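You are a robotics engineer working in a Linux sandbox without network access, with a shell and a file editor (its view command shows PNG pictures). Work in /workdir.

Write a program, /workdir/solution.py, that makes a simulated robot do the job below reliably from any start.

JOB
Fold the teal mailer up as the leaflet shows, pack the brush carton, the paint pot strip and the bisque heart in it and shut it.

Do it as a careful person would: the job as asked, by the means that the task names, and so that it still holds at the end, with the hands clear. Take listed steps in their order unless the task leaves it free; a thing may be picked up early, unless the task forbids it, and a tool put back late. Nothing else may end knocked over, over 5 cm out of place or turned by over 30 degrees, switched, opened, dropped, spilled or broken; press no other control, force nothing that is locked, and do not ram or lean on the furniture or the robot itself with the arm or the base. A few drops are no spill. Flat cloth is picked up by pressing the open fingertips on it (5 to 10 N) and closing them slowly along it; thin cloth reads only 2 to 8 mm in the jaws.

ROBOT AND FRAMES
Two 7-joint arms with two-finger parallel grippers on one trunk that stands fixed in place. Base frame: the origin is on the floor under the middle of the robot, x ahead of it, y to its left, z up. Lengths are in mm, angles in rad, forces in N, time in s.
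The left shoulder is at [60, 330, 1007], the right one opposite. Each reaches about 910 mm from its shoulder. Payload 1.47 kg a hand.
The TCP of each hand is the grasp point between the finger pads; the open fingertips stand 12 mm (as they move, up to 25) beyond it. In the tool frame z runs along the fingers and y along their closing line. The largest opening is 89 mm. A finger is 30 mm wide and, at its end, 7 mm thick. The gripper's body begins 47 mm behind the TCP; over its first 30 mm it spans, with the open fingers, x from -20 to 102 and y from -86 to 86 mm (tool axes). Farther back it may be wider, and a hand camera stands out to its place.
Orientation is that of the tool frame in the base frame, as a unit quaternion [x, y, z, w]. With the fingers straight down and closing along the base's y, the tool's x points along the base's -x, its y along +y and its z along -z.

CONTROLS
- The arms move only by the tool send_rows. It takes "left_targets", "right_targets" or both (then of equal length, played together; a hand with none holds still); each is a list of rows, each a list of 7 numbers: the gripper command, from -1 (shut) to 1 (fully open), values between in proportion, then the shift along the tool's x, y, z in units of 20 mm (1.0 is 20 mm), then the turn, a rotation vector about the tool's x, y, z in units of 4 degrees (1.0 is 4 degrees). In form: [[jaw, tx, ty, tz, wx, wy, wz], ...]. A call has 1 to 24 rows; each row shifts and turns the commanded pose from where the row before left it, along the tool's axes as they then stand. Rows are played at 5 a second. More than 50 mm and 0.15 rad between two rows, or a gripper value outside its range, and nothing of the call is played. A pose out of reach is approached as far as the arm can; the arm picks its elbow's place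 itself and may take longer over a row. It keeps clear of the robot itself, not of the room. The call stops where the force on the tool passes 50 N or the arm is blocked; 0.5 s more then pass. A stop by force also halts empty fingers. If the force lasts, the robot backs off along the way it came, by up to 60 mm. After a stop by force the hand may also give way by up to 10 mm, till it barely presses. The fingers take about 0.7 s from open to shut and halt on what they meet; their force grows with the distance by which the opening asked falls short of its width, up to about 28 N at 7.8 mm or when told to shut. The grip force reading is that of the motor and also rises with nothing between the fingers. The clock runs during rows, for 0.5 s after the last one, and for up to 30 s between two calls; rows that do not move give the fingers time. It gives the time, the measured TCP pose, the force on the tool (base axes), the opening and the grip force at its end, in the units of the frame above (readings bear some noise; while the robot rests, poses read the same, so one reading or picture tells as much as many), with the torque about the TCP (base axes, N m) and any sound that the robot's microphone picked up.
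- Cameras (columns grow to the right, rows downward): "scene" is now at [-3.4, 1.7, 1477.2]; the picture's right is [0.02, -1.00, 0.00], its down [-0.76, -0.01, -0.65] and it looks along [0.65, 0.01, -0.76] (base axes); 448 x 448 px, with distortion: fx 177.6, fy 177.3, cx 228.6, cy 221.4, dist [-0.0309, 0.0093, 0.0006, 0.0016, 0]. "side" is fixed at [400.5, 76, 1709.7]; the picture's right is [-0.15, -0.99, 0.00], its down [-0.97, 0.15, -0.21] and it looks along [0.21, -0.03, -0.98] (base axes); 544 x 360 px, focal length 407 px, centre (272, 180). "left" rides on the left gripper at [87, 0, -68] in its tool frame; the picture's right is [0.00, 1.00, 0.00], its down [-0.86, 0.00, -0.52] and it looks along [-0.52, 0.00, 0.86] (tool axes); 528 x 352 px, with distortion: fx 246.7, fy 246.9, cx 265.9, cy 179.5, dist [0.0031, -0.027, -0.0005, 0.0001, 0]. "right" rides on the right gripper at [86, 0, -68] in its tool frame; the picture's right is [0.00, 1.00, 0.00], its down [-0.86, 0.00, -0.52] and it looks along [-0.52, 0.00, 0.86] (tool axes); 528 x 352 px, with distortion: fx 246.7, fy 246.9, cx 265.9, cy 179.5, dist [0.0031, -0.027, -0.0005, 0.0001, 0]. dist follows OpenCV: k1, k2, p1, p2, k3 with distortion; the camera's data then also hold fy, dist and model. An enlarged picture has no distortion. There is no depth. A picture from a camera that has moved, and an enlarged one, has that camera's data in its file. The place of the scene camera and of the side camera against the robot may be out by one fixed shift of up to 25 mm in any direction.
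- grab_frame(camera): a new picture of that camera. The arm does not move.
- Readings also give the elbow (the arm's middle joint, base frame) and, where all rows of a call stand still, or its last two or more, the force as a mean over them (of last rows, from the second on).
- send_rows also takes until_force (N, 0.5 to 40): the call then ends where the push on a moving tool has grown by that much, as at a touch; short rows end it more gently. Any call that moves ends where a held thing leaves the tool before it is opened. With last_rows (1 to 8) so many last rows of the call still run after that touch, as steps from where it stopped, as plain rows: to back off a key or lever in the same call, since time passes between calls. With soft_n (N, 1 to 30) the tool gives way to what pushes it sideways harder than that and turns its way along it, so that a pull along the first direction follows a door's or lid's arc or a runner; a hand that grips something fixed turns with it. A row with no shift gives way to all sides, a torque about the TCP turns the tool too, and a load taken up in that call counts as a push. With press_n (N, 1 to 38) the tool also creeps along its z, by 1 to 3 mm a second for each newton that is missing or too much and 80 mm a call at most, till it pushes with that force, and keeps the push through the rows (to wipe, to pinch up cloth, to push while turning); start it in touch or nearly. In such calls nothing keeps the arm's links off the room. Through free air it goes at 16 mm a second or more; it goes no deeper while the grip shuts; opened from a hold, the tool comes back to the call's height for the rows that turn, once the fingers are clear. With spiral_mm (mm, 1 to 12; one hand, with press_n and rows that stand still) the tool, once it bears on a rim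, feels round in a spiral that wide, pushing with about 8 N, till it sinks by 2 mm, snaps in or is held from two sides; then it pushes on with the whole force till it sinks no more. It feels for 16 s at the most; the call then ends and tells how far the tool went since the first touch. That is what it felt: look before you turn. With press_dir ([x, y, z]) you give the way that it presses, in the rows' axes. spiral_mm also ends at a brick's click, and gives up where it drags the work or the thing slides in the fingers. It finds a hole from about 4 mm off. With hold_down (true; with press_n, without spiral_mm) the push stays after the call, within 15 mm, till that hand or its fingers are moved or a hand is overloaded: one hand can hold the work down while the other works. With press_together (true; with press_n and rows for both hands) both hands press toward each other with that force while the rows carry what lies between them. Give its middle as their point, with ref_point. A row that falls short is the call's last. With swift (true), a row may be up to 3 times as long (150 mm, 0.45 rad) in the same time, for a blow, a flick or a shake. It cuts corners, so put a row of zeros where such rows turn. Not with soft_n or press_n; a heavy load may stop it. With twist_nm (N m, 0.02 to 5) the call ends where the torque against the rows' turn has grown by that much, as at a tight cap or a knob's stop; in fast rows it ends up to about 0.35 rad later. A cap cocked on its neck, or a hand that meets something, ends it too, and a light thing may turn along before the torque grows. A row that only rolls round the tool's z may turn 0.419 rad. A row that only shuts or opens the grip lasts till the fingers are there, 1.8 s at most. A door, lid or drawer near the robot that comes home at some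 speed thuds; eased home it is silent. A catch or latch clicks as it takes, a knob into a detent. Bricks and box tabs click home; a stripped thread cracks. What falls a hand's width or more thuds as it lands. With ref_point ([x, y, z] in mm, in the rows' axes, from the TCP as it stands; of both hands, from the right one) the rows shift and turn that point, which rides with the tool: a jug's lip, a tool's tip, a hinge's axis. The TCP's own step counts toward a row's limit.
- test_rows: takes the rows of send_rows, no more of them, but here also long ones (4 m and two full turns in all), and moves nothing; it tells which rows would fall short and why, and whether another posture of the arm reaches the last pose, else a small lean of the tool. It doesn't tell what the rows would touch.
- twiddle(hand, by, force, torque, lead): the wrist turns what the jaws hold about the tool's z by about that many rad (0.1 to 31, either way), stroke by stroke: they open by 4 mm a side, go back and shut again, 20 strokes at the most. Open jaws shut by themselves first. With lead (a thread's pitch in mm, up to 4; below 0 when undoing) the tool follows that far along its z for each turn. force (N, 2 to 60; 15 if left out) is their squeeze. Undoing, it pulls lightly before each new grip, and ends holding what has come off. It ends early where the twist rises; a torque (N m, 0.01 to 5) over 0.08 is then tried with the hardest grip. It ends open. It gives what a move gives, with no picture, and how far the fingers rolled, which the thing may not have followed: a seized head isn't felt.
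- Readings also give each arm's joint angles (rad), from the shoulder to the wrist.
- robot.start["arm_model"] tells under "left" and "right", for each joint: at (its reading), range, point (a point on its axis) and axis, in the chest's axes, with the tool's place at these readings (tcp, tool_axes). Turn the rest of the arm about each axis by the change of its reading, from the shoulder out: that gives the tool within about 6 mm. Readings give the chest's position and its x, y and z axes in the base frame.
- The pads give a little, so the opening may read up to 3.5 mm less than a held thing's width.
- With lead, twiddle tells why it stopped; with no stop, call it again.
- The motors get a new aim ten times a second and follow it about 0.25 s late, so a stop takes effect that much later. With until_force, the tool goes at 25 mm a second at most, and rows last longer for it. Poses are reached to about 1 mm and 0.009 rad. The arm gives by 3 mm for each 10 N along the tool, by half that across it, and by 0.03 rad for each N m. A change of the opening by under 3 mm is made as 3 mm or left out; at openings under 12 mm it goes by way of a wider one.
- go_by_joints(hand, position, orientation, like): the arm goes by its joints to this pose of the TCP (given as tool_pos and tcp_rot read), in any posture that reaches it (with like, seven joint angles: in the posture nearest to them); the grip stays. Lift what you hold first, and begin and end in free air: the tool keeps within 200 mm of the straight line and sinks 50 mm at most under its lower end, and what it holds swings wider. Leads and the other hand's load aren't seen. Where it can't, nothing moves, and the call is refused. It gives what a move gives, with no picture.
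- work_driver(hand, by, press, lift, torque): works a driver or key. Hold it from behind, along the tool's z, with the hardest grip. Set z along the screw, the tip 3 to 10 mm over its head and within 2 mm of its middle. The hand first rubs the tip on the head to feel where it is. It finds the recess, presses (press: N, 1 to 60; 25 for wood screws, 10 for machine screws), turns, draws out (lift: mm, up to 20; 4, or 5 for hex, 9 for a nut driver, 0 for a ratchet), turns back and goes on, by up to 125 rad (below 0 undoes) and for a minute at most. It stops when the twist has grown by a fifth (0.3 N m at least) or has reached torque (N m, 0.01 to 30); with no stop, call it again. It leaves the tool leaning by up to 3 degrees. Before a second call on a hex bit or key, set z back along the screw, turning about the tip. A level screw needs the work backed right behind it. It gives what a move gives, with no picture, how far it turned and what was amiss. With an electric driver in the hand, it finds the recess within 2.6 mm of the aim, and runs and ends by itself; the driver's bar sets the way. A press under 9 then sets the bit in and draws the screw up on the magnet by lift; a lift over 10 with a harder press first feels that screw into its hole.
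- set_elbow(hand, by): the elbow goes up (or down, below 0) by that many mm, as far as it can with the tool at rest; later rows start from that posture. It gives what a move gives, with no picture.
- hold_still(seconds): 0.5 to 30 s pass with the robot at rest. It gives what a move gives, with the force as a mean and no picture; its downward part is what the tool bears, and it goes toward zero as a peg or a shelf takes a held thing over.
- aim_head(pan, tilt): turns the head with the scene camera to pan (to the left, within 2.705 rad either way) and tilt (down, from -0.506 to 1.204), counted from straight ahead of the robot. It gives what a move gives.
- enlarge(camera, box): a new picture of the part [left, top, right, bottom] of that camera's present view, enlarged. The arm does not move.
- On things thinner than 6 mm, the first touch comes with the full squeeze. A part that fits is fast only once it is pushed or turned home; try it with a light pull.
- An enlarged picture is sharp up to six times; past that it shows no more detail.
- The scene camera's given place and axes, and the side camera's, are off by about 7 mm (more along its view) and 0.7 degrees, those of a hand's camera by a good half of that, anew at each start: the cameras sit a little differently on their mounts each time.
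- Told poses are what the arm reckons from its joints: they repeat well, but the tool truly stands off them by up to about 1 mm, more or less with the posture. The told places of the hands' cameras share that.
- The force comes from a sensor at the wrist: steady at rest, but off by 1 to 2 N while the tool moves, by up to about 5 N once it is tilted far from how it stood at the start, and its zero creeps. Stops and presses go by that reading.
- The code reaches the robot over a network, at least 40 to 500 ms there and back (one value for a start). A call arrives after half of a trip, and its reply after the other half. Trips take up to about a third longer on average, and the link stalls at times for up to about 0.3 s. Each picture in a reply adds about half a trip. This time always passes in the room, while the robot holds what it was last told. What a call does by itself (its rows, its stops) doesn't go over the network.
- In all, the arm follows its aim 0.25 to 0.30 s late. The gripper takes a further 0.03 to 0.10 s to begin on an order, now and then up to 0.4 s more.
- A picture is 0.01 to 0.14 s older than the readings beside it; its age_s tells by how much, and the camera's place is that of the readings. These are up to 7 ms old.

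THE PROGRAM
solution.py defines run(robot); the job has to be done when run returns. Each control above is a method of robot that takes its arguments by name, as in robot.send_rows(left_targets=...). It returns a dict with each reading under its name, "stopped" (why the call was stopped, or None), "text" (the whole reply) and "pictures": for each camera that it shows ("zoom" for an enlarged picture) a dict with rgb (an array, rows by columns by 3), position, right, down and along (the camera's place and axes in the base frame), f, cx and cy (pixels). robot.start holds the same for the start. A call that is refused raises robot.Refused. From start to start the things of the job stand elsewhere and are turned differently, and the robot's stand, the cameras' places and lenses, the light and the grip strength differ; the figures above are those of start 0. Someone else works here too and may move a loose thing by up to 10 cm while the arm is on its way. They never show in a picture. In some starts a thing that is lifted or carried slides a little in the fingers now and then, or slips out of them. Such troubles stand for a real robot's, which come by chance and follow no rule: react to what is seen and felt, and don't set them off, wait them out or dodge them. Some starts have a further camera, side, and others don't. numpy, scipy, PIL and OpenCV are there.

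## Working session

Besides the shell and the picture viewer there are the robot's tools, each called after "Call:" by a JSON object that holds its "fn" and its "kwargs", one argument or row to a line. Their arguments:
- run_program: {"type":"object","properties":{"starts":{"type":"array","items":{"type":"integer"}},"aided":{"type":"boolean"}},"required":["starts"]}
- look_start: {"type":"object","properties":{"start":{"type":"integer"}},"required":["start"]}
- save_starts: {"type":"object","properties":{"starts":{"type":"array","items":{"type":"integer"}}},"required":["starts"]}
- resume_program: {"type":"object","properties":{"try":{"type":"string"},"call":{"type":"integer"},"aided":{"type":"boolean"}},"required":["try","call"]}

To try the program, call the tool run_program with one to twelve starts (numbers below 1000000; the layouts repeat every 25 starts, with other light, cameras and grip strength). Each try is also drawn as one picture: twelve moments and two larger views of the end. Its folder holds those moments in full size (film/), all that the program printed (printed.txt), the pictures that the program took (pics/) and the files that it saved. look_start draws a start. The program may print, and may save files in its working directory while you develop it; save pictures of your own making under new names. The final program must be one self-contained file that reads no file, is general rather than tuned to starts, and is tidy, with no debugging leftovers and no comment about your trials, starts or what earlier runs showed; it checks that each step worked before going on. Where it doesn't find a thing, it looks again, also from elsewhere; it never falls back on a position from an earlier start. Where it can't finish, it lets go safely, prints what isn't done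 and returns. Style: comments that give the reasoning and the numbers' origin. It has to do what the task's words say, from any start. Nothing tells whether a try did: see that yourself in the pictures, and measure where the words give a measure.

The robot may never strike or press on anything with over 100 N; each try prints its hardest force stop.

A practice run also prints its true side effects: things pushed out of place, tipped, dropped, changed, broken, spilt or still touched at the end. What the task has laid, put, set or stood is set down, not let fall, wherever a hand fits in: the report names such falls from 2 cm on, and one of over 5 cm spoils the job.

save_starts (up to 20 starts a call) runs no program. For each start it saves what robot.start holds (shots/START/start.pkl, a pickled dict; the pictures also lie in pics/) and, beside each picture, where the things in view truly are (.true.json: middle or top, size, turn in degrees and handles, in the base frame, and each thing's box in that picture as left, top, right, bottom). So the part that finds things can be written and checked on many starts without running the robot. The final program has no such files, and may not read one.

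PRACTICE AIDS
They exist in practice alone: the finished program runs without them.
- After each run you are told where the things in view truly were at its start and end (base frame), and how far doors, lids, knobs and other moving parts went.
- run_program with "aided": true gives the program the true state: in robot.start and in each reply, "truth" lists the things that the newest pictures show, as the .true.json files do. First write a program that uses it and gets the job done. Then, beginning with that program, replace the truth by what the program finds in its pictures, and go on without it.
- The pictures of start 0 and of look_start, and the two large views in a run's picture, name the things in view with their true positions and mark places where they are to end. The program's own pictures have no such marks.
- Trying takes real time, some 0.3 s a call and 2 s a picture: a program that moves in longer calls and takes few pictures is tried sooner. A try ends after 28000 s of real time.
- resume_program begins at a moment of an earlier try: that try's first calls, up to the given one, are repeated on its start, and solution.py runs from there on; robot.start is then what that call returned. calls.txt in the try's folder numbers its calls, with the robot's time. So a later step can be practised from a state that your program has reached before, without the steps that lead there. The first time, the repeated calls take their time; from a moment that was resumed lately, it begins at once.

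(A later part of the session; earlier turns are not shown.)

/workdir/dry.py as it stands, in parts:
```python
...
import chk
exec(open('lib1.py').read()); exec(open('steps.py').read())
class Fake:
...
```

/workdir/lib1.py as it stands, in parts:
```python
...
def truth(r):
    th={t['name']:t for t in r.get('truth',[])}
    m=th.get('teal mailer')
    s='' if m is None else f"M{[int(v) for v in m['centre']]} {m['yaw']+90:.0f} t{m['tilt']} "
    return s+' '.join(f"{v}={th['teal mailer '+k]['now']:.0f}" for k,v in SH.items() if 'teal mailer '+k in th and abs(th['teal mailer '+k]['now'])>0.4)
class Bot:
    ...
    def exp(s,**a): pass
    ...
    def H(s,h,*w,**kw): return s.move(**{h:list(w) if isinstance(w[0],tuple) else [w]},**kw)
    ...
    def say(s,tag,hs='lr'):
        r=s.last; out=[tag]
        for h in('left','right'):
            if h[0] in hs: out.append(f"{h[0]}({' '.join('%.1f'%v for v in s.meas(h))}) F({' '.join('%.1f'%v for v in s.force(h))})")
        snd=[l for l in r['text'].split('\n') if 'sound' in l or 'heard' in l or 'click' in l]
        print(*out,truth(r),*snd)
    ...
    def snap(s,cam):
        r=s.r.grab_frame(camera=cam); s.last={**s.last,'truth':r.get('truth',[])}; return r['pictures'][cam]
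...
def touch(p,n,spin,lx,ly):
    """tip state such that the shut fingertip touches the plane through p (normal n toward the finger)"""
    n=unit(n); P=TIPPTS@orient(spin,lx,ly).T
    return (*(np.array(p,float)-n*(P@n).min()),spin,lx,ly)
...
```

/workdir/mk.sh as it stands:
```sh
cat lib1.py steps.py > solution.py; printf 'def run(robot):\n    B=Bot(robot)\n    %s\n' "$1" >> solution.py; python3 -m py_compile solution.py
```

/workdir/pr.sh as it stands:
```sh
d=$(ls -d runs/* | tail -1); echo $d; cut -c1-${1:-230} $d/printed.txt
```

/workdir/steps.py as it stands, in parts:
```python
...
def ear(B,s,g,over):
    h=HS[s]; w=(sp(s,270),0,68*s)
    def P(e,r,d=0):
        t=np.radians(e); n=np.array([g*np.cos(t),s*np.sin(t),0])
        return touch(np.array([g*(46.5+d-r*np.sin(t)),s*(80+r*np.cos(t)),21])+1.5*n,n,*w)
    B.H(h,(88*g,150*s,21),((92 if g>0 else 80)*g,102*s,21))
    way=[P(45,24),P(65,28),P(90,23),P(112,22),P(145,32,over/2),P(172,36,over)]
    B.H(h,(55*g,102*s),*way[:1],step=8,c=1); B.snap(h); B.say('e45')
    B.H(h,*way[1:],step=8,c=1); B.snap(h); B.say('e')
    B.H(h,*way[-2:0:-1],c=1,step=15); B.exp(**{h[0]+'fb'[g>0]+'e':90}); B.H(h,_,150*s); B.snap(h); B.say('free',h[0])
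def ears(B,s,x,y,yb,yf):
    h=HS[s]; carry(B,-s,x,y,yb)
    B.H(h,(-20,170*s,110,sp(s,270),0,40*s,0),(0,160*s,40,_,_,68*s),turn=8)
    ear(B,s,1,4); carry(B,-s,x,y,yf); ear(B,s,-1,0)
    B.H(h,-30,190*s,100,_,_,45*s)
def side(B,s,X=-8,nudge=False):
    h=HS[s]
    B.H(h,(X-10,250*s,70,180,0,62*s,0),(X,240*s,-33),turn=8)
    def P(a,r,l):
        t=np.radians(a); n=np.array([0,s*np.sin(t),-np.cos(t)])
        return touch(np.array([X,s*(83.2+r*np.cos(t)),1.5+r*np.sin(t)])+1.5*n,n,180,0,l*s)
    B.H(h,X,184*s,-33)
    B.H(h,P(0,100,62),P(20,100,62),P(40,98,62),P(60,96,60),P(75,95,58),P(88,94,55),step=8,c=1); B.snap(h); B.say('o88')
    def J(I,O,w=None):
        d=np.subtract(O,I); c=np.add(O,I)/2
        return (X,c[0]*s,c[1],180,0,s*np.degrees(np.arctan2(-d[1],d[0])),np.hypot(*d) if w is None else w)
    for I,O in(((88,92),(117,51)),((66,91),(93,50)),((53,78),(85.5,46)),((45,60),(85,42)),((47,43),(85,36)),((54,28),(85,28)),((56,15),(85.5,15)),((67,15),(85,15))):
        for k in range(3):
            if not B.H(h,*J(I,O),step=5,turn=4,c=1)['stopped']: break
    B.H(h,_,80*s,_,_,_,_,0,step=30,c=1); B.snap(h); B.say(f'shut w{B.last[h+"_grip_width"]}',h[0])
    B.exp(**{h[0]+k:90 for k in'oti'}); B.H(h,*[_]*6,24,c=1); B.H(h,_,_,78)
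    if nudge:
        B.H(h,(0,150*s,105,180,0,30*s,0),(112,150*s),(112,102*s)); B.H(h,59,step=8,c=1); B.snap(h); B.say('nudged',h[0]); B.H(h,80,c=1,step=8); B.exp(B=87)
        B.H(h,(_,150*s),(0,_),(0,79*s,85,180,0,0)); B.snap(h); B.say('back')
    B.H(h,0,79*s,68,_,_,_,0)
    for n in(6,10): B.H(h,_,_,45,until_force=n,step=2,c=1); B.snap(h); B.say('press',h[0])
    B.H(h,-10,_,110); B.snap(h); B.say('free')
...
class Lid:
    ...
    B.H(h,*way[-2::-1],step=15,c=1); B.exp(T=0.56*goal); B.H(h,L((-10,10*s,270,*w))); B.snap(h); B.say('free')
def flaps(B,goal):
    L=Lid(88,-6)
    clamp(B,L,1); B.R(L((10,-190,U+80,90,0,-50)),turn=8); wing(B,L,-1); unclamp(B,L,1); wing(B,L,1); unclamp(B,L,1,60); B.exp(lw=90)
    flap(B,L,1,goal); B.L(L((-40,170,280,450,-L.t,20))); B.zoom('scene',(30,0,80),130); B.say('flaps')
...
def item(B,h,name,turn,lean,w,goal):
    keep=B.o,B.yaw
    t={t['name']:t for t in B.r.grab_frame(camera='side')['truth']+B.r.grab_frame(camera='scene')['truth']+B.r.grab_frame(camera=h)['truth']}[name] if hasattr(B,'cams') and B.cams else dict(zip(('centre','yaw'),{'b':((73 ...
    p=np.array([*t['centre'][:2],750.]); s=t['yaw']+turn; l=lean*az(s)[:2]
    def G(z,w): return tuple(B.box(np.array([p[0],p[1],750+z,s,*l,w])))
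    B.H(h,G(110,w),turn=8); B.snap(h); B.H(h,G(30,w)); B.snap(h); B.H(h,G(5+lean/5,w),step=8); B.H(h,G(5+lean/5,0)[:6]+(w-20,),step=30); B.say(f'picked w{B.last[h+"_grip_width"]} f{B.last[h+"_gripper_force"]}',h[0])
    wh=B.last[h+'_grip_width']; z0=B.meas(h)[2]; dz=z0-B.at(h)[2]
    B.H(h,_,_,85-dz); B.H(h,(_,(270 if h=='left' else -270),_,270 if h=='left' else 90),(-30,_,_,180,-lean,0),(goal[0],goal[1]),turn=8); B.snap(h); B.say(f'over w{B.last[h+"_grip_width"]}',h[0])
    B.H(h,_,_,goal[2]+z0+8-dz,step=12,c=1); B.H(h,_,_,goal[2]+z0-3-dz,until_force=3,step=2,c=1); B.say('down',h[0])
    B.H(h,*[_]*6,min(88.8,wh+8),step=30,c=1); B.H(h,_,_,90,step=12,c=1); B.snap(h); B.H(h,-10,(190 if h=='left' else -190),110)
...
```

```bash
cd /workdir && bash pr.sh 190 | head -64 | sed 's/ lo=[0-9] / /; s/ ro=[0-9] / /; s/ lt=[0-9] / /; s/ rt=[0-9] / /'
```

```text
runs/035_start12
grab w3.2 r(-47.5 -27.3 17.2) F(1.3 0.4 1.6) M[498, 53, 752] 3 t0 F=90 B=78 LID=-7 lfe=-4 rfe=-4 rbe=-21 lw=13
carried r(-45.7 -26.8 16.9) F(0.6 0.3 -0.1) M[481, 85, 752] 5 t0 F=90 B=78 LID=-7 lfe=-4 rfe=-4 rbe=-21 lw=13
e45 l(37.3 103.9 20.8) F(2.2 0.1 0.0) r(-46.1 -27.2 16.8) F(-1.2 0.3 0.0) M[480, 85, 752] 6 t0 F=90 B=96 LID=-7 lfe=-4 rfe=-4 lbe=28 lw=13
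SHORT left 16.8 [-1.276, 1.318, 1.147, 2.307, 0.021, 0.424, -1.88] [190.0, 593.0, 1059.1] []
e l(39.2 61.0 19.8) F(5.3 19.9 1.5) r(-41.9 -41.6 16.7) F(-4.8 -18.3 5.3) M[489, 65, 751] -1 t0 F=91 B=94 lfe=-4 rfe=-4 lbe=96 rbe=-21 lw=13
free l(25.5 148.8 21.4) F(0.5 0.1 -0.1) M[481, 84, 752] 5 t0 F=90 B=87 lfe=-4 rfe=-4 lbe=51 rbe=-21 lw=13
carried r(-45.8 -27.5 17.3) F(-0.1 0.0 1.0) M[481, 84, 752] 5 t0 F=90 B=87 lfe=-4 rfe=-4 lbe=51 rbe=-21 lw=13
e45 l(-36.9 104.5 21.5) F(-1.4 0.3 -0.2) r(-45.1 -27.7 17.3) F(2.1 0.1 0.6) M[482, 83, 752] 5 t0 F=90 B=86 lfe=35 rfe=-4 lbe=51 rbe=-21 lw=13
e l(-25.5 47.0 21.3) F(1.2 1.5 0.0) r(-46.1 -27.9 17.2) F(-0.5 -1.4 1.0) M[481, 83, 752] 5 t0 F=90 B=86 lfe=164 rfe=-4 lbe=61 rbe=-21 lw=13
free l(-24.2 149.2 21.5) F(0.6 0.0 0.0) M[481, 84, 752] 5 t0 F=90 B=85 lfe=83 rfe=-4 lbe=51 rbe=-21 lt=1
grab w2.8 l(-46.6 27.0 17.7) F(0.6 0.3 0.5) M[480, 83, 751] 5 t0 F=90 B=84 LID=-6 lfe=83 rfe=-4 lbe=51 lw=13
carried l(-45.4 27.7 17.9) F(0.3 0.4 0.4) M[482, 84, 752] -28 t0 F=90 B=82 LID=-6 lfe=83 rfe=-4 lbe=51 rbe=-21 lw=13
e45 l(-45.6 27.5 17.7) F(-1.1 0.4 0.6) r(36.7 -105.1 20.8) F(1.8 -0.3 0.0) M[481, 84, 752] -29 t0 F=90 B=94 lfe=83 rfe=-4 lbe=51 rbe=34 ro=1
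SHORT right 11.5 [2.344, -1.67, -1.937, 2.515, 0.08, -0.716, -1.822] [297.1, -503.0, 959.0] []
e l(-47.3 43.9 17.7) F(-7.4 21.3 1.2) r(37.7 -55.4 19.4) F(7.4 -21.6 1.2) M[494, 105, 751] -18 t0 F=93 B=94 lfe=83 rfe=-4 lbe=51 rbe=96
free r(24.3 -150.5 20.8) F(0.5 0.3 -0.1) M[482, 84, 752] -28 t0 F=90 B=88 lfe=83 rfe=-4 lbe=51 rbe=52 lo=1
carried l(-45.2 28.0 18.0) F(1.7 0.1 3.1) M[482, 85, 752] -10 t0 F=90 B=85 lfe=83 rfe=-4 lbe=51 rbe=52 lt=1
e45 l(-44.8 28.2 18.0) F(2.3 -0.3 3.6) r(-38.1 -105.2 20.6) F(-1.0 -0.4 0.5) M[483, 86, 752] -9 t0 F=90 B=85 lfe=83 rfe=30 lbe=51 rbe=52 lt=1
e l(-45.8 29.0 18.3) F(0.5 1.5 4.2) r(-24.7 -46.7 21.6) F(0.9 -1.7 0.3) M[482, 86, 752] -10 t0 F=90 B=84 lfe=83 rfe=168 lbe=51 rbe=62 lo=1
free r(-24.9 -150.1 20.9) F(0.9 -0.3 -0.1) M[482, 86, 752] -10 t0 F=90 B=84 lfe=83 rfe=86 lbe=51 rbe=52 lt=1
carried l(-45.3 27.5 18.0) F(-0.8 -0.5 4.4) M[482, 85, 752] -25 t0 F=90 B=83 LID=-6 lfe=83 rfe=86 lbe=51 lw=13
o88 l(-44.9 28.5 18.1) F(0.0 0.9 4.0) r(-7.5 -91.9 94.4) F(-0.2 -1.1 0.1) M[482, 85, 752] -25 t0 F=90 B=64 lfe=83 rfe=89 lbe=51 rbe=85 ro=81 ri=6
shut w9.2 r(-7.1 -80.7 14.6) F(-1.1 -0.6 3.3) M[482, 84, 751] -25 t0 F=90 B=64 lfe=83 rfe=89 lbe=51 rbe=89 ro=90 rt=71 ri=109
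nudged r(61.4 -100.9 109.6) F(1.0 -4.2 8.6) M[488, 93, 751] -21 t0 F=90 B=65 lfe=83 rfe=89 lbe=51 rbe=89 ro=90 rt=80 rw=39
back l(-45.5 27.8 17.8) F(0.3 -0.3 3.7) r(0.0 -78.4 85.2) F(0.1 0.0 -0.1) M[482, 85, 752] -25 t0 F=90 B=60 lfe=83 rfe=89 lbe=51 rbe=89 ro=90 rt=80 ri=99 rw=16
press r(-0.4 -77.8 60.4) F(-0.1 0.3 0.5) M[482, 85, 751] -25 t0 F=90 B=60 lfe=83 rfe=89 lbe=51 rbe=89 ro=90 rt=86 ri=93 rw=16
press r(-0.1 -77.5 60.0) F(-0.1 0.3 1.1) M[482, 85, 752] -25 t0 F=90 B=60 lfe=83 rfe=89 lbe=51 rbe=89 ro=90 rt=91 ri=88 rw=16
free l(-45.3 27.8 17.8) F(0.5 0.4 0.3) r(-10.5 -78.5 110.1) F(0.3 -0.1 -0.1) M[482, 85, 752] -25 t0 F=90 B=60 lfe=83 rfe=89 lbe=51 rbe=89 ro=90 rt=91 ri=88 rw=16
grab w2.8 r(-47.7 -28.9 16.8) F(0.0 -0.3 -0.4) M[480, 86, 752] -25 t0 F=90 B=60 LID=1 lfe=83 rfe=89 rbe=89 ro=90 rt=91 ri=88 rw=16
carried r(-46.6 -28.5 17.0) F(0.3 0.1 1.6) M[480, 85, 752] 25 t0 F=90 B=60 T=-1 lfe=83 rfe=89 lbe=51 rbe=89 ro=90 rt=91 ri=88 lw=13
o88 l(-8.3 91.4 94.9) F(0.5 0.8 0.3) r(-46.5 -28.6 17.0) F(0.6 -0.5 1.2) M[480, 85, 752] 25 t0 F=90 lfe=89 rfe=89 lbe=85 rbe=89 lo=83 ro=90 rt=91 li=6 ri=88
STOP stopped in row 3 (left hand): the held thing left the tool; the commanded pose is now the measured one
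shut w9.2 l(-8.0 80.4 15.6) F(0.5 0.5 3.2) M[481, 85, 752] 25 t0 F=90 lfe=89 rfe=89 lbe=89 rbe=89 lo=90 ro=90 lt=71 rt=91 li=109 ri=88
press l(0.4 78.5 60.3) F(0.6 0.3 1.0) M[480, 86, 751] 25 t0 F=90 lfe=89 rfe=89 lbe=89 lo=90 ro=90 lt=85 rt=91 li=95 ri=88 lw=13
press l(0.9 78.2 59.5) F(0.3 0.7 1.8) M[480, 85, 751] 25 t0 F=90 lfe=89 rfe=89 lbe=89 lo=90 ro=90 lt=94 rt=91 li=85 ri=88 lw=13
free l(-11.2 79.0 109.6) F(0.8 0.2 0.3) r(-46.2 -28.2 17.0) F(0.5 -0.2 -0.1) M[480, 86, 752] 25 t0 F=90 lfe=89 rfe=89 rbe=89 lo=90 ro=90 lt=94 rt=91 li=85 ri=88 lw=13
carried r(-45.2 -28.7 16.7) F(0.4 0.1 -0.4) M[500, 135, 752] -8 t0 F=90 B=60 lfe=89 rfe=89 rbe=89 lo=90 ro=90 lt=94 rt=91 li=85 ri=88
picked w83.2 f28.1 r(278.7 -275.4 9.3) F(0.6 0.4 -0.1) M[500, 135, 751] -8 t0 F=90 lfe=89 rfe=89 lbe=89 rbe=89 lo=90 lt=94 li=85 lw=13 rw=16
over w83.2 r(7.3 -0.9 84.7) F(0.5 0.6 -0.1) M[500, 135, 751] -8 t0 F=90 B=60 LID=1 lbe=89 rbe=89 lo=90 ro=90 lt=94 rt=91 li=85 ri=88
down r(7.5 -0.5 9.7) F(0.5 0.7 -0.2) M[500, 135, 751] -8 t0 F=90 B=60 lfe=89 rfe=89 rbe=89 lo=90 ro=90 lt=94 rt=91 li=85 ri=88
picked w75.6 f17.3 l(200.9 130.9 6.4) F(0.6 0.1 0.3) M[500, 135, 751] -8 t0 B=60 LID=1 T=-1 rfe=89 lbe=89 rbe=89 ro=90 rt=91 ri=88 lw=13 rw=16
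over w75.6 l(-22.7 0.4 85.0) F(0.5 0.4 0.0) M[500, 135, 751] -8 t0 F=90 B=60 LID=1 lfe=89 rfe=89 lo=90 ro=90 lt=94 rt=91 li=85 ri=88
down l(-22.2 -0.2 18.9) F(0.4 0.5 1.5) M[500, 135, 751] -8 t0 F=90 B=60 lfe=89 rfe=89 lbe=89 lo=90 ro=90 lt=94 rt=91 li=85 ri=88
picked w49.6 f0.0 r(201.4 -392.1 5.3) F(0.5 1.0 0.1) M[500, 135, 751] -8 t0 F=90 B=60 LID=1 T=-1 lfe=89 lbe=89 lo=90 lt=94 li=85 lw=13
over w49.6 r(-7.1 -0.9 82.4) F(1.1 0.9 0.4) M[500, 135, 751] -8 t0 F=90 B=60 LID=1 lfe=89 rfe=89 lo=90 ro=90 lt=94 rt=91 li=85 ri=88
down r(-6.9 -0.6 21.5) F(1.0 0.5 0.7) M[500, 135, 751] -8 t0 F=90 B=60 lfe=89 rfe=89 rbe=89 lo=90 ro=90 lt=94 rt=91 li=85 ri=88
packed l(-9.7 190.3 110.0) F(0.3 0.5 0.6) r(-10.8 -189.1 110.6) F(0.6 0.3 0.3) M[500, 135, 751] -8 t0 lfe=89 rfe=89 lbe=89 lo=90 ro=90 lt=94 rt=91 li=85 ri=88 lw=13 rw=16
clamp w0.0 l(53.0 50.5 95.3) F(0.4 0.2 0.2) M[503, 130, 751] -16 t0 B=60 LID=1 T=-1 lfe=89 lbe=89 lo=90 lt=94 rt=91 li=85 lw=12 rw=16
w45 l(52.9 50.4 95.3) F(0.2 0.2 0.3) r(43.4 -96.1 97.7) F(1.0 -0.3 0.3) M[505, 167, 751] -14 t0 B=60 LID=1 T=-1 lbe=89 rbe=89 lo=90 lt=94 rt=91 li=85 lw=12 rw=17
w90 l(53.0 50.4 95.3) F(0.1 0.3 0.3) r(44.2 -80.6 96.8) F(1.0 0.1 0.5) M[506, 166, 752] -13 t0 B=60 LID=1 T=-1 lbe=89 rbe=89 lo=90 lt=94 rt=91 li=85 lw=12 rw=13
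w w0.0 l(53.0 50.4 95.3) F(0.2 0.4 0.3) r(51.5 -49.0 95.3) F(1.1 -0.1 0.3) M[507, 166, 751] -13 t0 B=60 LID=1 lbe=89 rbe=89 ro=90 lt=94 rt=91 li=85 ri=88 lw=12 rw=13
w45 l(43.6 96.7 96.9) F(0.2 0.3 0.4) r(51.5 -49.1 95.2) F(1.0 0.0 0.5) M[523, 176, 751] -17 t0 lfe=89 lbe=89 rbe=89 lo=90 ro=90 lt=94 rt=91 li=85 ri=88 lw=12 rw=13
w90 l(43.5 81.3 96.7) F(0.1 0.2 0.2) r(51.5 -49.2 95.2) F(1.0 -0.2 0.3) M[523, 176, 751] -17 t0 lfe=89 lbe=89 rbe=89 lo=90 ro=90 lt=94 rt=91 li=85 ri=88 lw=12 rw=13
w w0.0 l(50.8 50.9 95.4) F(0.2 0.3 0.3) r(51.5 -49.1 95.2) F(0.9 0.0 0.4) M[523, 176, 751] -17 t0 B=60 lbe=89 rbe=89 lo=90 ro=90 lt=94 rt=91 li=85 lw=12 rw=13
t45 l(52.5 9.7 173.4) F(0.4 0.3 0.3) r(51.5 -49.3 95.2) F(1.2 0.2 0.4) M[523, 177, 751] -17 t0 F=90 B=60 T=-1 rfe=89 rbe=89 ro=90 rt=91 ri=88 lw=12 rw=13
t l(27.6 9.4 145.0) F(0.2 0.2 0.6) r(51.5 -49.4 95.2) F(1.0 0.1 0.4) M[523, 177, 751] -17 t0 F=90 B=60 T=-1 rfe=89 rbe=89 ro=90 lt=94 rt=91 ri=88 rw=13
free l(61.1 9.9 225.6) F(0.1 0.6 0.3) r(51.6 -49.2 95.1) F(1.1 0.2 0.4) M[523, 177, 751] -17 t0 F=90 B=60 T=-1 rfe=89 rbe=89 ro=90 rt=91 ri=88 lw=12 rw=13
flaps l(32.1 169.9 239.8) F(0.6 0.1 0.4) r(51.5 -49.6 95.3) F(1.3 0.3 0.2) M[523, 177, 751] -17 t0 F=90 B=60 T=-1 rfe=89 rbe=89 ro=90 lt=94 rt=91 ri=88 rw=13
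lid40 r(20.9 -50.1 86.5) F(1.0 0.2 0.5) M[523, 177, 751] -17 t0 F=90 B=60 T=-1 rfe=89 rbe=89 ro=90 lt=94 rt=91 ri=88 rw=13
free r(-9.5 -200.6 169.6) F(0.6 -0.4 0.1) M[523, 177, 751] -17 t0 T=-1 lfe=89 lbe=89 rbe=89 lo=90 ro=90 lt=94 rt=91 li=85 lw=12 rw=13
hold r(5.6 -90.6 57.7) F(-4.8 -3.4 20.5) M[525, 177, 751] -17 t0 F=90 B=60 T=-1 rfe=91 rbe=90 ro=91 lt=94 rt=91 ri=88 rw=13
over l(1.1 4.2 124.6) F(0.1 0.2 0.6) r(5.7 -90.6 57.7) F(-4.9 -3.1 23.9) M[525, 177, 751] -17 t0 F=90 B=60 T=-1 rfe=91 rbe=90 ro=90 lt=94 rt=91 ri=88 rw=13
52 l(-30.1 4.0 121.5) F(0.2 0.2 0.5) r(5.9 -90.5 57.7) F(-4.7 -2.7 23.7) M[525, 177, 751] -17 t0 F=90 B=60 lfe=89 rfe=91 rbe=90 ro=90 lt=94 rt=91 li=85 ri=88 rw=13
```

```bash
cd /workdir
python3 - <<'E'
s=open('steps.py').read()
old=s[s.index("    way=[P(45,24),P(65,28)"):s.index("def ears(")]
new='''    def Q(e,x):
        t=np.radians(e); return P(e,(46.5-x+7*np.sign(np.cos(t)))/np.sin(t))
    way=[P(45,24),Q(65,24),Q(80,17),Q(82,22),Q(89,24),Q(105,25.5),Q(125,26.5),Q(145,28),P(165,32,over/2),P(172,36,over)] if g>0 else [P(45,24),P(65,28),P(90,23),P(112,22),P(145,32,over/2),P(172,36,over)]
    B.H(h,(55*g,102*s),*way[:1],step=8,c=1); B.snap(h); B.say('e45')
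    if g>0: B.H(h,*way[1:4],step=8,c=1); B.snap(h); B.say('e82')
    B.H(h,*way[4 if g>0 else 1:],step=8,c=1); B.snap(h); B.say('e')
    B.H(h,*way[-2:0:-1],c=1,step=15); B.exp(**{h[0]+'fb'[g>0]+'e':90}); B.H(h,_,150*s); B.snap(h); B.say('free',h[0])
'''
s=s.replace(old,new)
s=s.replace("(112,150*s),(112,102*s))","(130,150*s),(130,102*s))")
s=s.replace("G(5+lean/5,0)[:6]+(w-20,)","G(5+lean/5,0)[:6]+(w-20 if w>80 else 35,)")
s=s.replace("B.H(h,_,_,goal[2]+z0-3-dz,until_force=3,step=2,c=1); B.say('down',h[0])","B.say('above',h[0]); B.H(h,_,_,goal[2]+z0-4-dz,until_force=4,step=2,c=1); B.say('down '+str(B.last['stopped']),h[0])")
s=s.replace("def flaps(B,goal):\n    L=Lid(88,-6)","def flaps(B,goal):\n    B.snap('side'); t=truth(B.last); B.snap('left'); print(t,truth(B.last)); L=Lid(88,-6)")
open('steps.py','w').write(s)
E
sed -i 's/^def flaps(B,goal):$/def flaps(B,goal):/' steps.py
python3 - <<'E'
import numpy as np
exec(open('/workdir/lib1.py').read())
g=s=1; w=(270,0,68)
def P(e,r,d=0):
    t=np.radians(e); n=np.array([g*np.cos(t),s*np.sin(t),0])
    return touch(np.array([g*(46.5+d-r*np.sin(t)),s*(80+r*np.cos(t)),21])+1.5*n,n,*w)
def Q(e,x):
    t=np.radians(e); return P(e,(46.5-x+7*np.sign(np.cos(t)))/np.sin(t))
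for q in [P(45,24),Q(65,24),Q(80,17),Q(82,22),Q(89,24),Q(105,25.5),Q(125,26.5),Q(145,28),P(165,32,2),P(172,36,4)]: print(np.round(q[:3],1))
E
```

```text
[ 36.9 104.3  21. ]
[ 21.  102.4  21. ]
[11.4 94.6 21. ]
[16.1 92.4 21. ]
[17.1 87.8 21. ]
[30.2 84.7 21. ]
[27.7 79.2 21. ]
[26.3 69.7 21. ]
[26.2 52.9 21. ]
[30.1 46.5 21. ]
```

```bash
cd /workdir && python3 - <<'E'
s=open('steps.py').read()
s=s.replace("""        t=np.radians(e); return P(e,(46.5-x+7*np.sign(np.cos(t)))/np.sin(t))
    way=[P(45,24),Q(65,24),Q(80,17),Q(82,22),Q(89,24),Q(105,25.5),Q(125,26.5),Q(145,28),P(165,32,over/2),P(172,36,over)]""","""        a,b=np.array(P(e,0)),np.array(P(e,1)); return tuple(a+(b-a)*(x-a[0])/(b[0]-a[0]))
    way=[P(45,24),Q(65,22),Q(78,14),Q(80,21),Q(90,24),Q(105,26),Q(125,27),Q(145,27.5),P(165,32,over/2),P(172,36,over)]""")
open('steps.py','w').write(s)
E
python3 dry.py 'B.o=np.array([499,53,750.]);B.yaw=3;B.move(left=(0,130,100,180,-5,35,0),right=(-100,-40,90,0,-30,-10,0),c=1);B.exp(F=83,B=78,LID=-7);walls(B,482,85)' | grep -v "=[34] @"; bash mk.sh 'B.aid(); B.L(-20,190,120); walls(B,482,85); B.L(-30,260,150,_,0,25); carry(B,-1,500,135,-8); drop(B,-1); B.snap("right"); B.aid(); print("CALL",B.last["time"]); pack(B); B.aid(); B.L(-30,260,150,_,0,25); print("CALL",B.last["time"]); flaps(B,110); crease(B); print("CALL",B.last["time"]); shut(B)'
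```

```text
ears:83 r:POST=39 @ [-26, -155, 31, 90, 0, -65, 0]
```

Call:
{"fn": "resume_program", "kwargs": {
  "try": "runs/024_start12",
  "call": 70,
  "aided": true
}}

```text
start 12: the program ran to its end; ended at 349 s after 147 calls; force stops 0; side effects: kit box front is still touched; kit box flap is still touched; kit brush is still touched; picture: runs/036_start12/film.png
truly, at the start (base frame, mm): teal mailer middle [577.0, 56.0, 751.0], turned -93.0 degrees; brush carton middle [738.0, -177.0, 758.0], turned 134.0 degrees; teal mailer inside top [581.0, 56.0, 753.0], turned -93.0 degrees; paint pot strip middle [717.0, 236.0, 758.0], turned -71.0 degrees; bisque heart middle [645.0, -281.0, 758.0], turned 4.0 degrees; teal mailer left front ear middle [511.0, 159.0, 751.0], turned to -0.0 degrees (shut 90.0, open 0.0); teal mailer front wall middle [504.0, 60.0, 751.0], turned to 0.0 degrees (shut 90.0, open 0.0); teal mailer right front ear middle [499.0, -39.0, 751.0], turned to -0.0 degrees (shut 90.0, open 0.0); teal mailer right inner wall middle [568.0, -119.0, 751.0], turned to -0.0 degrees (shut 90.0, open 0.0); teal mailer left outer wall middle [584.0, 168.0, 751.0], turned to -0.0 degrees (shut 90.0, open 0.0); teal mailer left wall top middle [585.0, 200.0, 751.0], turned to -0.0 degrees (shut 90.0, open 0.0); teal mailer right wall top middle [569.0, -88.0, 751.0], turned to -0.0 degrees (shut 90.0, open 0.0); teal mailer left inner wall middle [587.0, 231.0, 751.0], turned to -0.0 degrees (shut 90.0, open 0.0); teal mailer right outer wall middle [571.0, -56.0, 751.0], turned to -0.0 degrees (shut 90.0, open 0.0); drying fan plug middle [515.0, -422.0, 865.0], turned 0.0 degrees; teal mailer left back ear middle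 [655.0, 151.0, 751.0], turned to 0.0 degrees (shut 90.0, open 0.0)
truly, at the end (base frame, mm): teal mailer middle [581.0, 189.0, 751.0], turned -106.0 degrees; brush carton middle [521.0, 139.0, 817.0], turned -100.0 degrees; teal mailer inside top [585.0, 188.0, 753.0], turned -106.0 degrees; paint pot strip middle [717.0, 236.0, 758.0], turned -71.0 degrees; bisque heart middle [645.0, -281.0, 758.0], turned 4.0 degrees; teal mailer right wall top middle [560.0, 112.0, 808.0], turned to 93.6 degrees (shut 90.0, open 0.0); teal mailer right front ear middle [535.0, 119.0, 778.0], turned to 89.8 degrees (shut 90.0, open 0.0); teal mailer right inner wall middle [561.0, 116.0, 780.0], turned to 85.7 degrees (shut 90.0, open 0.0); teal mailer right outer wall middle [559.0, 109.0, 780.0], turned to 90.4 degrees (shut 90.0, open 0.0); teal mailer right lid wing middle [572.0, 96.0, 839.0], turned to 6.1 degrees (shut 90.0, open 0.0); teal mailer front wall middle [538.0, 201.0, 780.0], turned to 90.0 degrees (shut 90.0, open 0.0); teal mailer right back ear middle [585.0, 105.0, 779.0], turned to 89.8 degrees (shut 90.0, open 0.0); teal mailer lid middle [598.0, 184.0, 841.0], turned to 43.0 degrees (shut 90.0, open 0.0); teal mailer tuck flap middle [567.0, 193.0, 898.0], turned to -35.0 degrees (shut 90.0, open 0.0); teal mailer back wall middle [626.0, 176.0, 780.0], turned to 88.9 degrees (shut 90.0, open 0.0); teal mailer left lid wing middle [603.0, 258.0, 827.0], turned to 87.7 degrees (shut 90.0, open 0.0)
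truly, parts that move: teal mailer left front ear turns from 90 (shut) to 0 (open) degrees: -0 at the start, -4.3 to 164.5 on the way, 89.4 at the end; teal mailer front wall turns from 90 (shut) to 0 (open) degrees: 0 at the start, 0 to 92 on the way, 90 at the end; teal mailer right front ear turns from 90 (shut) to 0 (open) degrees: -0 at the start, -4.3 to 169.5 on the way, 89.8 at the end; teal mailer right inner wall turns from 90 (shut) to 0 (open) degrees: -0 at the start, -0 to 109.7 on the way, 85.7 at the end; teal mailer left outer wall turns from 90 (shut) to 0 (open) degrees: -0 at the start, -1 to 90.5 on the way, 89.6 at the end; teal mailer left wall top turns from 90 (shut) to 0 (open) degrees: -0 at the start, -0 to 98.8 on the way, 80.9 at the end; teal mailer right wall top turns from 90 (shut) to 0 (open) degrees: -0 at the start, -0.1 to 93.6 on the way, 93.6 at the end; teal mailer left inner wall turns from 90 (shut) to 0 (open) degrees: -0 at the start, -0 to 109.4 on the way, 98.3 at the end
4 61.3) F(0.3 -1.4 1.1) M[484, 88, 752] -24 t0 F=90 LID=1 lfe=84 rfe=89 lbe=84 rbe=89 lo=0 ro=90 rt=81 ri=98 rw=6 heard: click
press r(0.5 -77.5 60.4) F(0.3 -1.3 0.4) M[484, 88, 752] -24 t0 F=90 LID=1 lfe=84 rfe=89 lbe=84 rbe=89 lo=0 ro=90 rt=84 ri=96 rw=6
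free l(-44.7 29.4 17.4) F(0.4 0.2 0.2) r(-10.0 -79.1 108.8) F(0.1 0.6 -0.3) M[484, 88, 752] -24 t0 F=90 B=88 LID=1 lfe=84 rfe=89 lbe=84 lo=0 ro=90 rt=84 ri=96 rw=6
grab w2.8 r(-46.6 -27.1 18.1) F(-0.1 -0.5 1.3) M[483, 89, 752] -24 t0 F=90 B=89 LID=1 lfe=84 rfe=89 rbe=89 ro=90 rt=84 ri=96 lw=13 rw=6
carried r(-46.2 -27.0 18.3) F(-0.8 0.2 2.7) M[481, 85, 752] 25 t0 F=90 B=89 LID=1 lfe=84 rfe=89 rbe=89 ro=90 rt=84 ri=96 lw=13 rw=6
o88 l(-8.4 92.7 95.4) F(0.6 2.6 0.2) r(-45.6 -29.2 18.4) F(0.2 -2.9 1.2) M[482, 84, 752] 24 t0 F=90 lfe=89 rfe=89 rbe=89 lo=83 ro=90 lt=4 rt=84 li=3 ri=96 lw=71
STOP stopped in row 3 (left hand): the held thing left the tool; the commanded pose is now the measured one
SHORT left 11.2 [-0.932, 0.744, 1.405, 2.363, -1.049, 0.894, -1.513] [224.0, 463.0, 1217.0] []
SHORT left 12.5 [-0.937, 0.747, 1.403, 2.365, -1.052, 0.887, -1.522] [223.0, 465.0, 1216.1] []
SHORT left 12.8 [-0.939, 0.744, 1.408, 2.361, -1.044, 0.909, -1.543] [223.1, 464.0, 1217.1] []
shut w11.6 l(-7.6 72.3 24.9) F(-4.8 -2.4 24.3) M[494, 81, 753] 21 t2 F=87 lfe=89 rfe=89 lbe=89 lo=90 ro=90 lt=71 rt=84 li=109 ri=96 lw=126
SHORT left 9.2 [-0.923, 0.74, 1.4, 2.358, -1.035, 0.929, -1.541] [224.1, 461.9, 1216.9] []
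press l(-0.2 78.4 61.5) F(-0.4 0.5 1.9) M[488, 80, 752] 23 t1 F=89 lfe=89 rfe=89 lbe=89 lo=90 ro=90 lt=81 rt=83 li=98 ri=96 lw=120
press l(0.2 77.4 60.9) F(-0.8 1.6 3.6) M[489, 80, 752] 22 t1 F=89 lfe=89 rfe=89 lbe=89 lo=90 ro=90 lt=81 rt=83 li=98 ri=96 lw=120
free l(-9.0 78.3 110.1) F(0.3 0.1 0.3) r(-42.3 -33.2 18.8) F(0.4 -0.5 -0.4) M[488, 80, 752] 23 t0 F=90 B=89 T=-2 rfe=89 rbe=89 ro=90 lt=81 rt=83 li=98 ri=96 lw=86
SHORT right 8.8 [1.306, 0.559, -0.543, 2.016, 1.251, 0.52, 1.552] [137.0, -150.1, 1231.9] []
carried r(-36.6 -30.0 18.5) F(0.6 0.3 -0.7) M[509, 129, 752] -10 t0 F=90 B=89 LID=14 lfe=89 rfe=89 rbe=89 ro=90 rt=83 li=98 ri=96 rw=6
CALL 330.6
picked w83.2 f27.7 r(279.0 -262.3 9.4) F(0.3 0.5 -0.2) M[509, 129, 751] -10 t0 F=90 LID=14 T=-2 lfe=89 lbe=89 lo=90 lt=81 li=98 lw=86 rw=6
over w83.2 r(7.6 0.1 83.8) F(0.5 0.5 0.0) M[545, 191, 752] -14 t0 F=90 B=89 LID=16 T=-2 rfe=89 rbe=89 ro=90 rt=83 ri=96 lw=85 rw=6
SHORT right 37.3 [1.009, 0.78, -0.302, 1.389, 0.255, 0.946, -2.32] [202.1, -134.1, 1180.2] []
```

```bash
cd /workdir && bash pr.sh 190 | head -30 | sed 's/ lo=[0-9] / /; s/ ro=[0-9] / /; s/ lt=[0-9] / /; s/ rt=[0-9] / /'; ls runs/036_start12/pics | grep png | tail -30 | tr '\n' ' '
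```

```text
runs/036_start12
grab w3.2 r(-47.0 -27.4 16.8) F(0.6 0.6 1.5) M[499, 54, 752] 3 t0 F=90 B=78 LID=-7 lfe=-4 rfe=-4 rbe=-21 lw=13
carried r(-45.9 -27.5 16.9) F(0.6 0.3 0.1) M[481, 85, 752] 5 t0 F=90 B=78 LID=-7 lfe=-4 rfe=-4 rbe=-21 lw=13
e45 l(37.5 104.0 21.1) F(2.0 0.2 -0.3) r(-46.5 -27.2 16.8) F(-1.0 0.2 0.2) M[480, 85, 752] 6 t0 F=91 B=96 lfe=-4 rfe=-4 lbe=28 rbe=-21 lw=13
SHORT left 8.9 [-1.386, 1.281, 1.141, 2.328, 0.019, 0.527, -1.916] [159.9, 603.0, 1069.9] []
e82 l(26.8 99.9 21.5) F(6.3 8.6 3.5) r(-49.1 -30.3 16.9) F(-6.9 -6.7 3.7) M[476, 83, 752] 7 t1 F=92 B=96 lfe=-4 rfe=-4 lbe=37 rbe=-21 lo=-1 lw=13
e l(30.0 46.4 20.9) F(-0.5 0.8 0.0) r(-45.6 -27.4 17.1) F(1.3 -1.0 0.2) M[482, 84, 752] 5 t0 F=90 B=72 LID=-6 lfe=-4 rfe=-4 lbe=164 lw=13
free l(22.7 150.1 21.0) F(0.6 0.0 -0.2) M[481, 85, 752] 5 t0 F=90 B=71 lfe=-4 rfe=-4 lbe=84 lw=13
carried r(-46.0 -27.2 16.9) F(0.3 0.3 0.2) M[481, 85, 752] 5 t0 F=90 B=71 lfe=-4 rfe=-4 lbe=84 lw=13
e45 l(-36.3 104.1 21.1) F(-1.7 0.2 0.0) r(-45.1 -27.6 17.0) F(2.7 -0.2 0.1) M[482, 84, 752] 4 t0 F=90 B=71 lfe=36 rfe=-4 lbe=84 rbe=-20 lt=1
e l(-25.4 46.2 20.8) F(1.3 1.0 -0.4) r(-46.4 -27.3 16.8) F(-0.6 -0.6 0.4) M[480, 85, 752] 5 t0 F=90 B=72 lfe=164 rfe=-4 lbe=84 rbe=-20 lt=1
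free l(-25.4 150.0 20.9) F(0.5 0.1 0.0) M[481, 85, 752] 5 t0 F=90 B=72 lfe=84 rfe=-4 lbe=84 rbe=-20 lt=1
grab w2.8 l(-46.6 27.4 17.6) F(0.7 -0.4 1.3) M[480, 85, 751] 5 t0 F=90 B=73 LID=-6 lfe=84 rfe=-4 lbe=84 lw=13
carried l(-45.3 27.9 17.6) F(-0.1 -0.2 3.4) M[483, 86, 752] -28 t0 F=90 B=74 LID=-6 lfe=84 rfe=-4 lbe=84 rbe=-20 lw=13
e45 l(-46.1 27.8 17.6) F(-0.6 0.1 4.0) r(36.1 -103.6 20.5) F(1.9 -0.8 -0.2) M[482, 86, 752] -29 t1 F=91 B=93 lfe=84 rfe=-4 lbe=84 rbe=35 ro=1
e82 l(-45.3 28.6 17.4) F(-0.1 0.2 3.9) r(20.1 -92.4 20.8) F(0.9 -0.9 0.0) M[483, 87, 752] -28 t0 F=90 B=90 lfe=84 rfe=-4 lbe=84 rbe=76
e l(-45.0 28.0 17.5) F(-0.2 0.4 5.9) r(28.8 -46.1 20.6) F(-0.6 -0.6 0.2) M[483, 86, 752] -28 t0 F=90 B=74 LID=-6 lfe=84 rfe=-4 lbe=84 rbe=159
free r(21.1 -149.6 20.4) F(0.4 0.0 0.1) M[482, 86, 752] -28 t0 F=90 B=72 lfe=84 rfe=-4 lbe=84 rbe=81
carried l(-44.8 28.1 17.6) F(0.8 -0.4 2.7) M[483, 86, 752] -10 t0 F=90 B=73 lfe=84 rfe=-4 lbe=84 rbe=81 lt=1
e45 l(-44.3 28.4 17.6) F(2.5 0.6 2.1) r(-37.6 -103.8 20.4) F(-0.5 -0.4 0.1) M[484, 87, 752] -10 t0 F=90 B=74 lfe=84 rfe=31 lbe=84 rbe=81 lt=1
e l(-45.6 28.3 17.7) F(0.6 0.8 4.0) r(-26.2 -45.7 20.3) F(1.4 -1.2 0.3) M[482, 86, 752] -10 t0 F=90 B=74 lfe=84 rfe=170 lbe=84 rbe=81 lt=1
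free r(-26.1 -149.6 20.1) F(0.5 -0.1 0.0) M[482, 86, 752] -10 t0 F=90 B=74 lfe=84 rfe=87 lbe=84 rbe=81 lt=1
carried l(-44.9 27.6 17.5) F(-0.5 -0.0 4.8) M[483, 86, 752] -25 t0 F=90 B=74 LID=-6 lfe=84 rfe=87 lbe=84 lt=1
o88 l(-45.1 28.0 17.5) F(0.3 0.5 3.8) r(-8.6 -91.5 94.0) F(0.8 -1.0 -0.5) M[483, 86, 751] -25 t0 F=90 B=74 lfe=84 rfe=89 lbe=84 rbe=87 ro=82 ri=5
shut w9.2 r(-7.4 -79.9 15.9) F(0.3 1.1 2.8) M[482, 85, 751] -25 t0 F=90 B=73 lfe=84 rfe=89 lbe=84 rbe=89 ro=90 rt=70 ri=110
nudged r(60.2 -101.5 104.9) F(3.2 0.6 0.0) M[480, 86, 753] -26 t2 F=91 B=76 LID=13 lfe=84 lbe=84 rbe=90 ro=90 rt=76 ri=103 rw=20
back l(-45.2 27.8 17.3) F(0.5 0.1 3.5) r(-0.8 -77.7 85.3) F(-0.2 1.0 0.0) M[482, 86, 752] -25 t0 F=90 LID=2 lfe=84 rfe=89 lbe=84 rbe=89 ro=90 rt=76 ri=103 rw=6
press r(0.4 -78.4 61.3) F(0.3 -1.4 1.1) M[484, 88, 752] -24 t0 F=90 LID=1 lfe=84 rfe=89 lbe=84 rbe=89 ro=90 rt=81 ri=98 rw=6 heard: click
press r(0.5 -77.5 60.4) F(0.3 -1.3 0.4) M[484, 88, 752] -24 t0 F=90 LID=1 lfe=84 rfe=89 lbe=84 rbe=89 ro=90 rt=84 ri=96 rw=6
free l(-44.7 29.4 17.4) F(0.4 0.2 0.2) r(-10.0 -79.1 108.8) F(0.1 0.6 -0.3) M[484, 88, 752] -24 t0 F=90 B=88 LID=1 lfe=84 rfe=89 lbe=84 ro=90 rt=84 ri=96 rw=6
136_left.png 141_right.png 143_right.png 145_right.png 148_right.png 150_left.png 154_right.png 156_right.png 159_right.png 163_left.png 167_right.png 179_right.png 184_right.png 187_right.png 191_right.png 193_right.png 195_right.png 201_left.png 206_right.png 209_right.png 213_left.png 225_left.png 231_left.png 233_left.png 235_left.png 238_right.png 242_right.png 245_right.png 247_right.png 253_right.png 
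```

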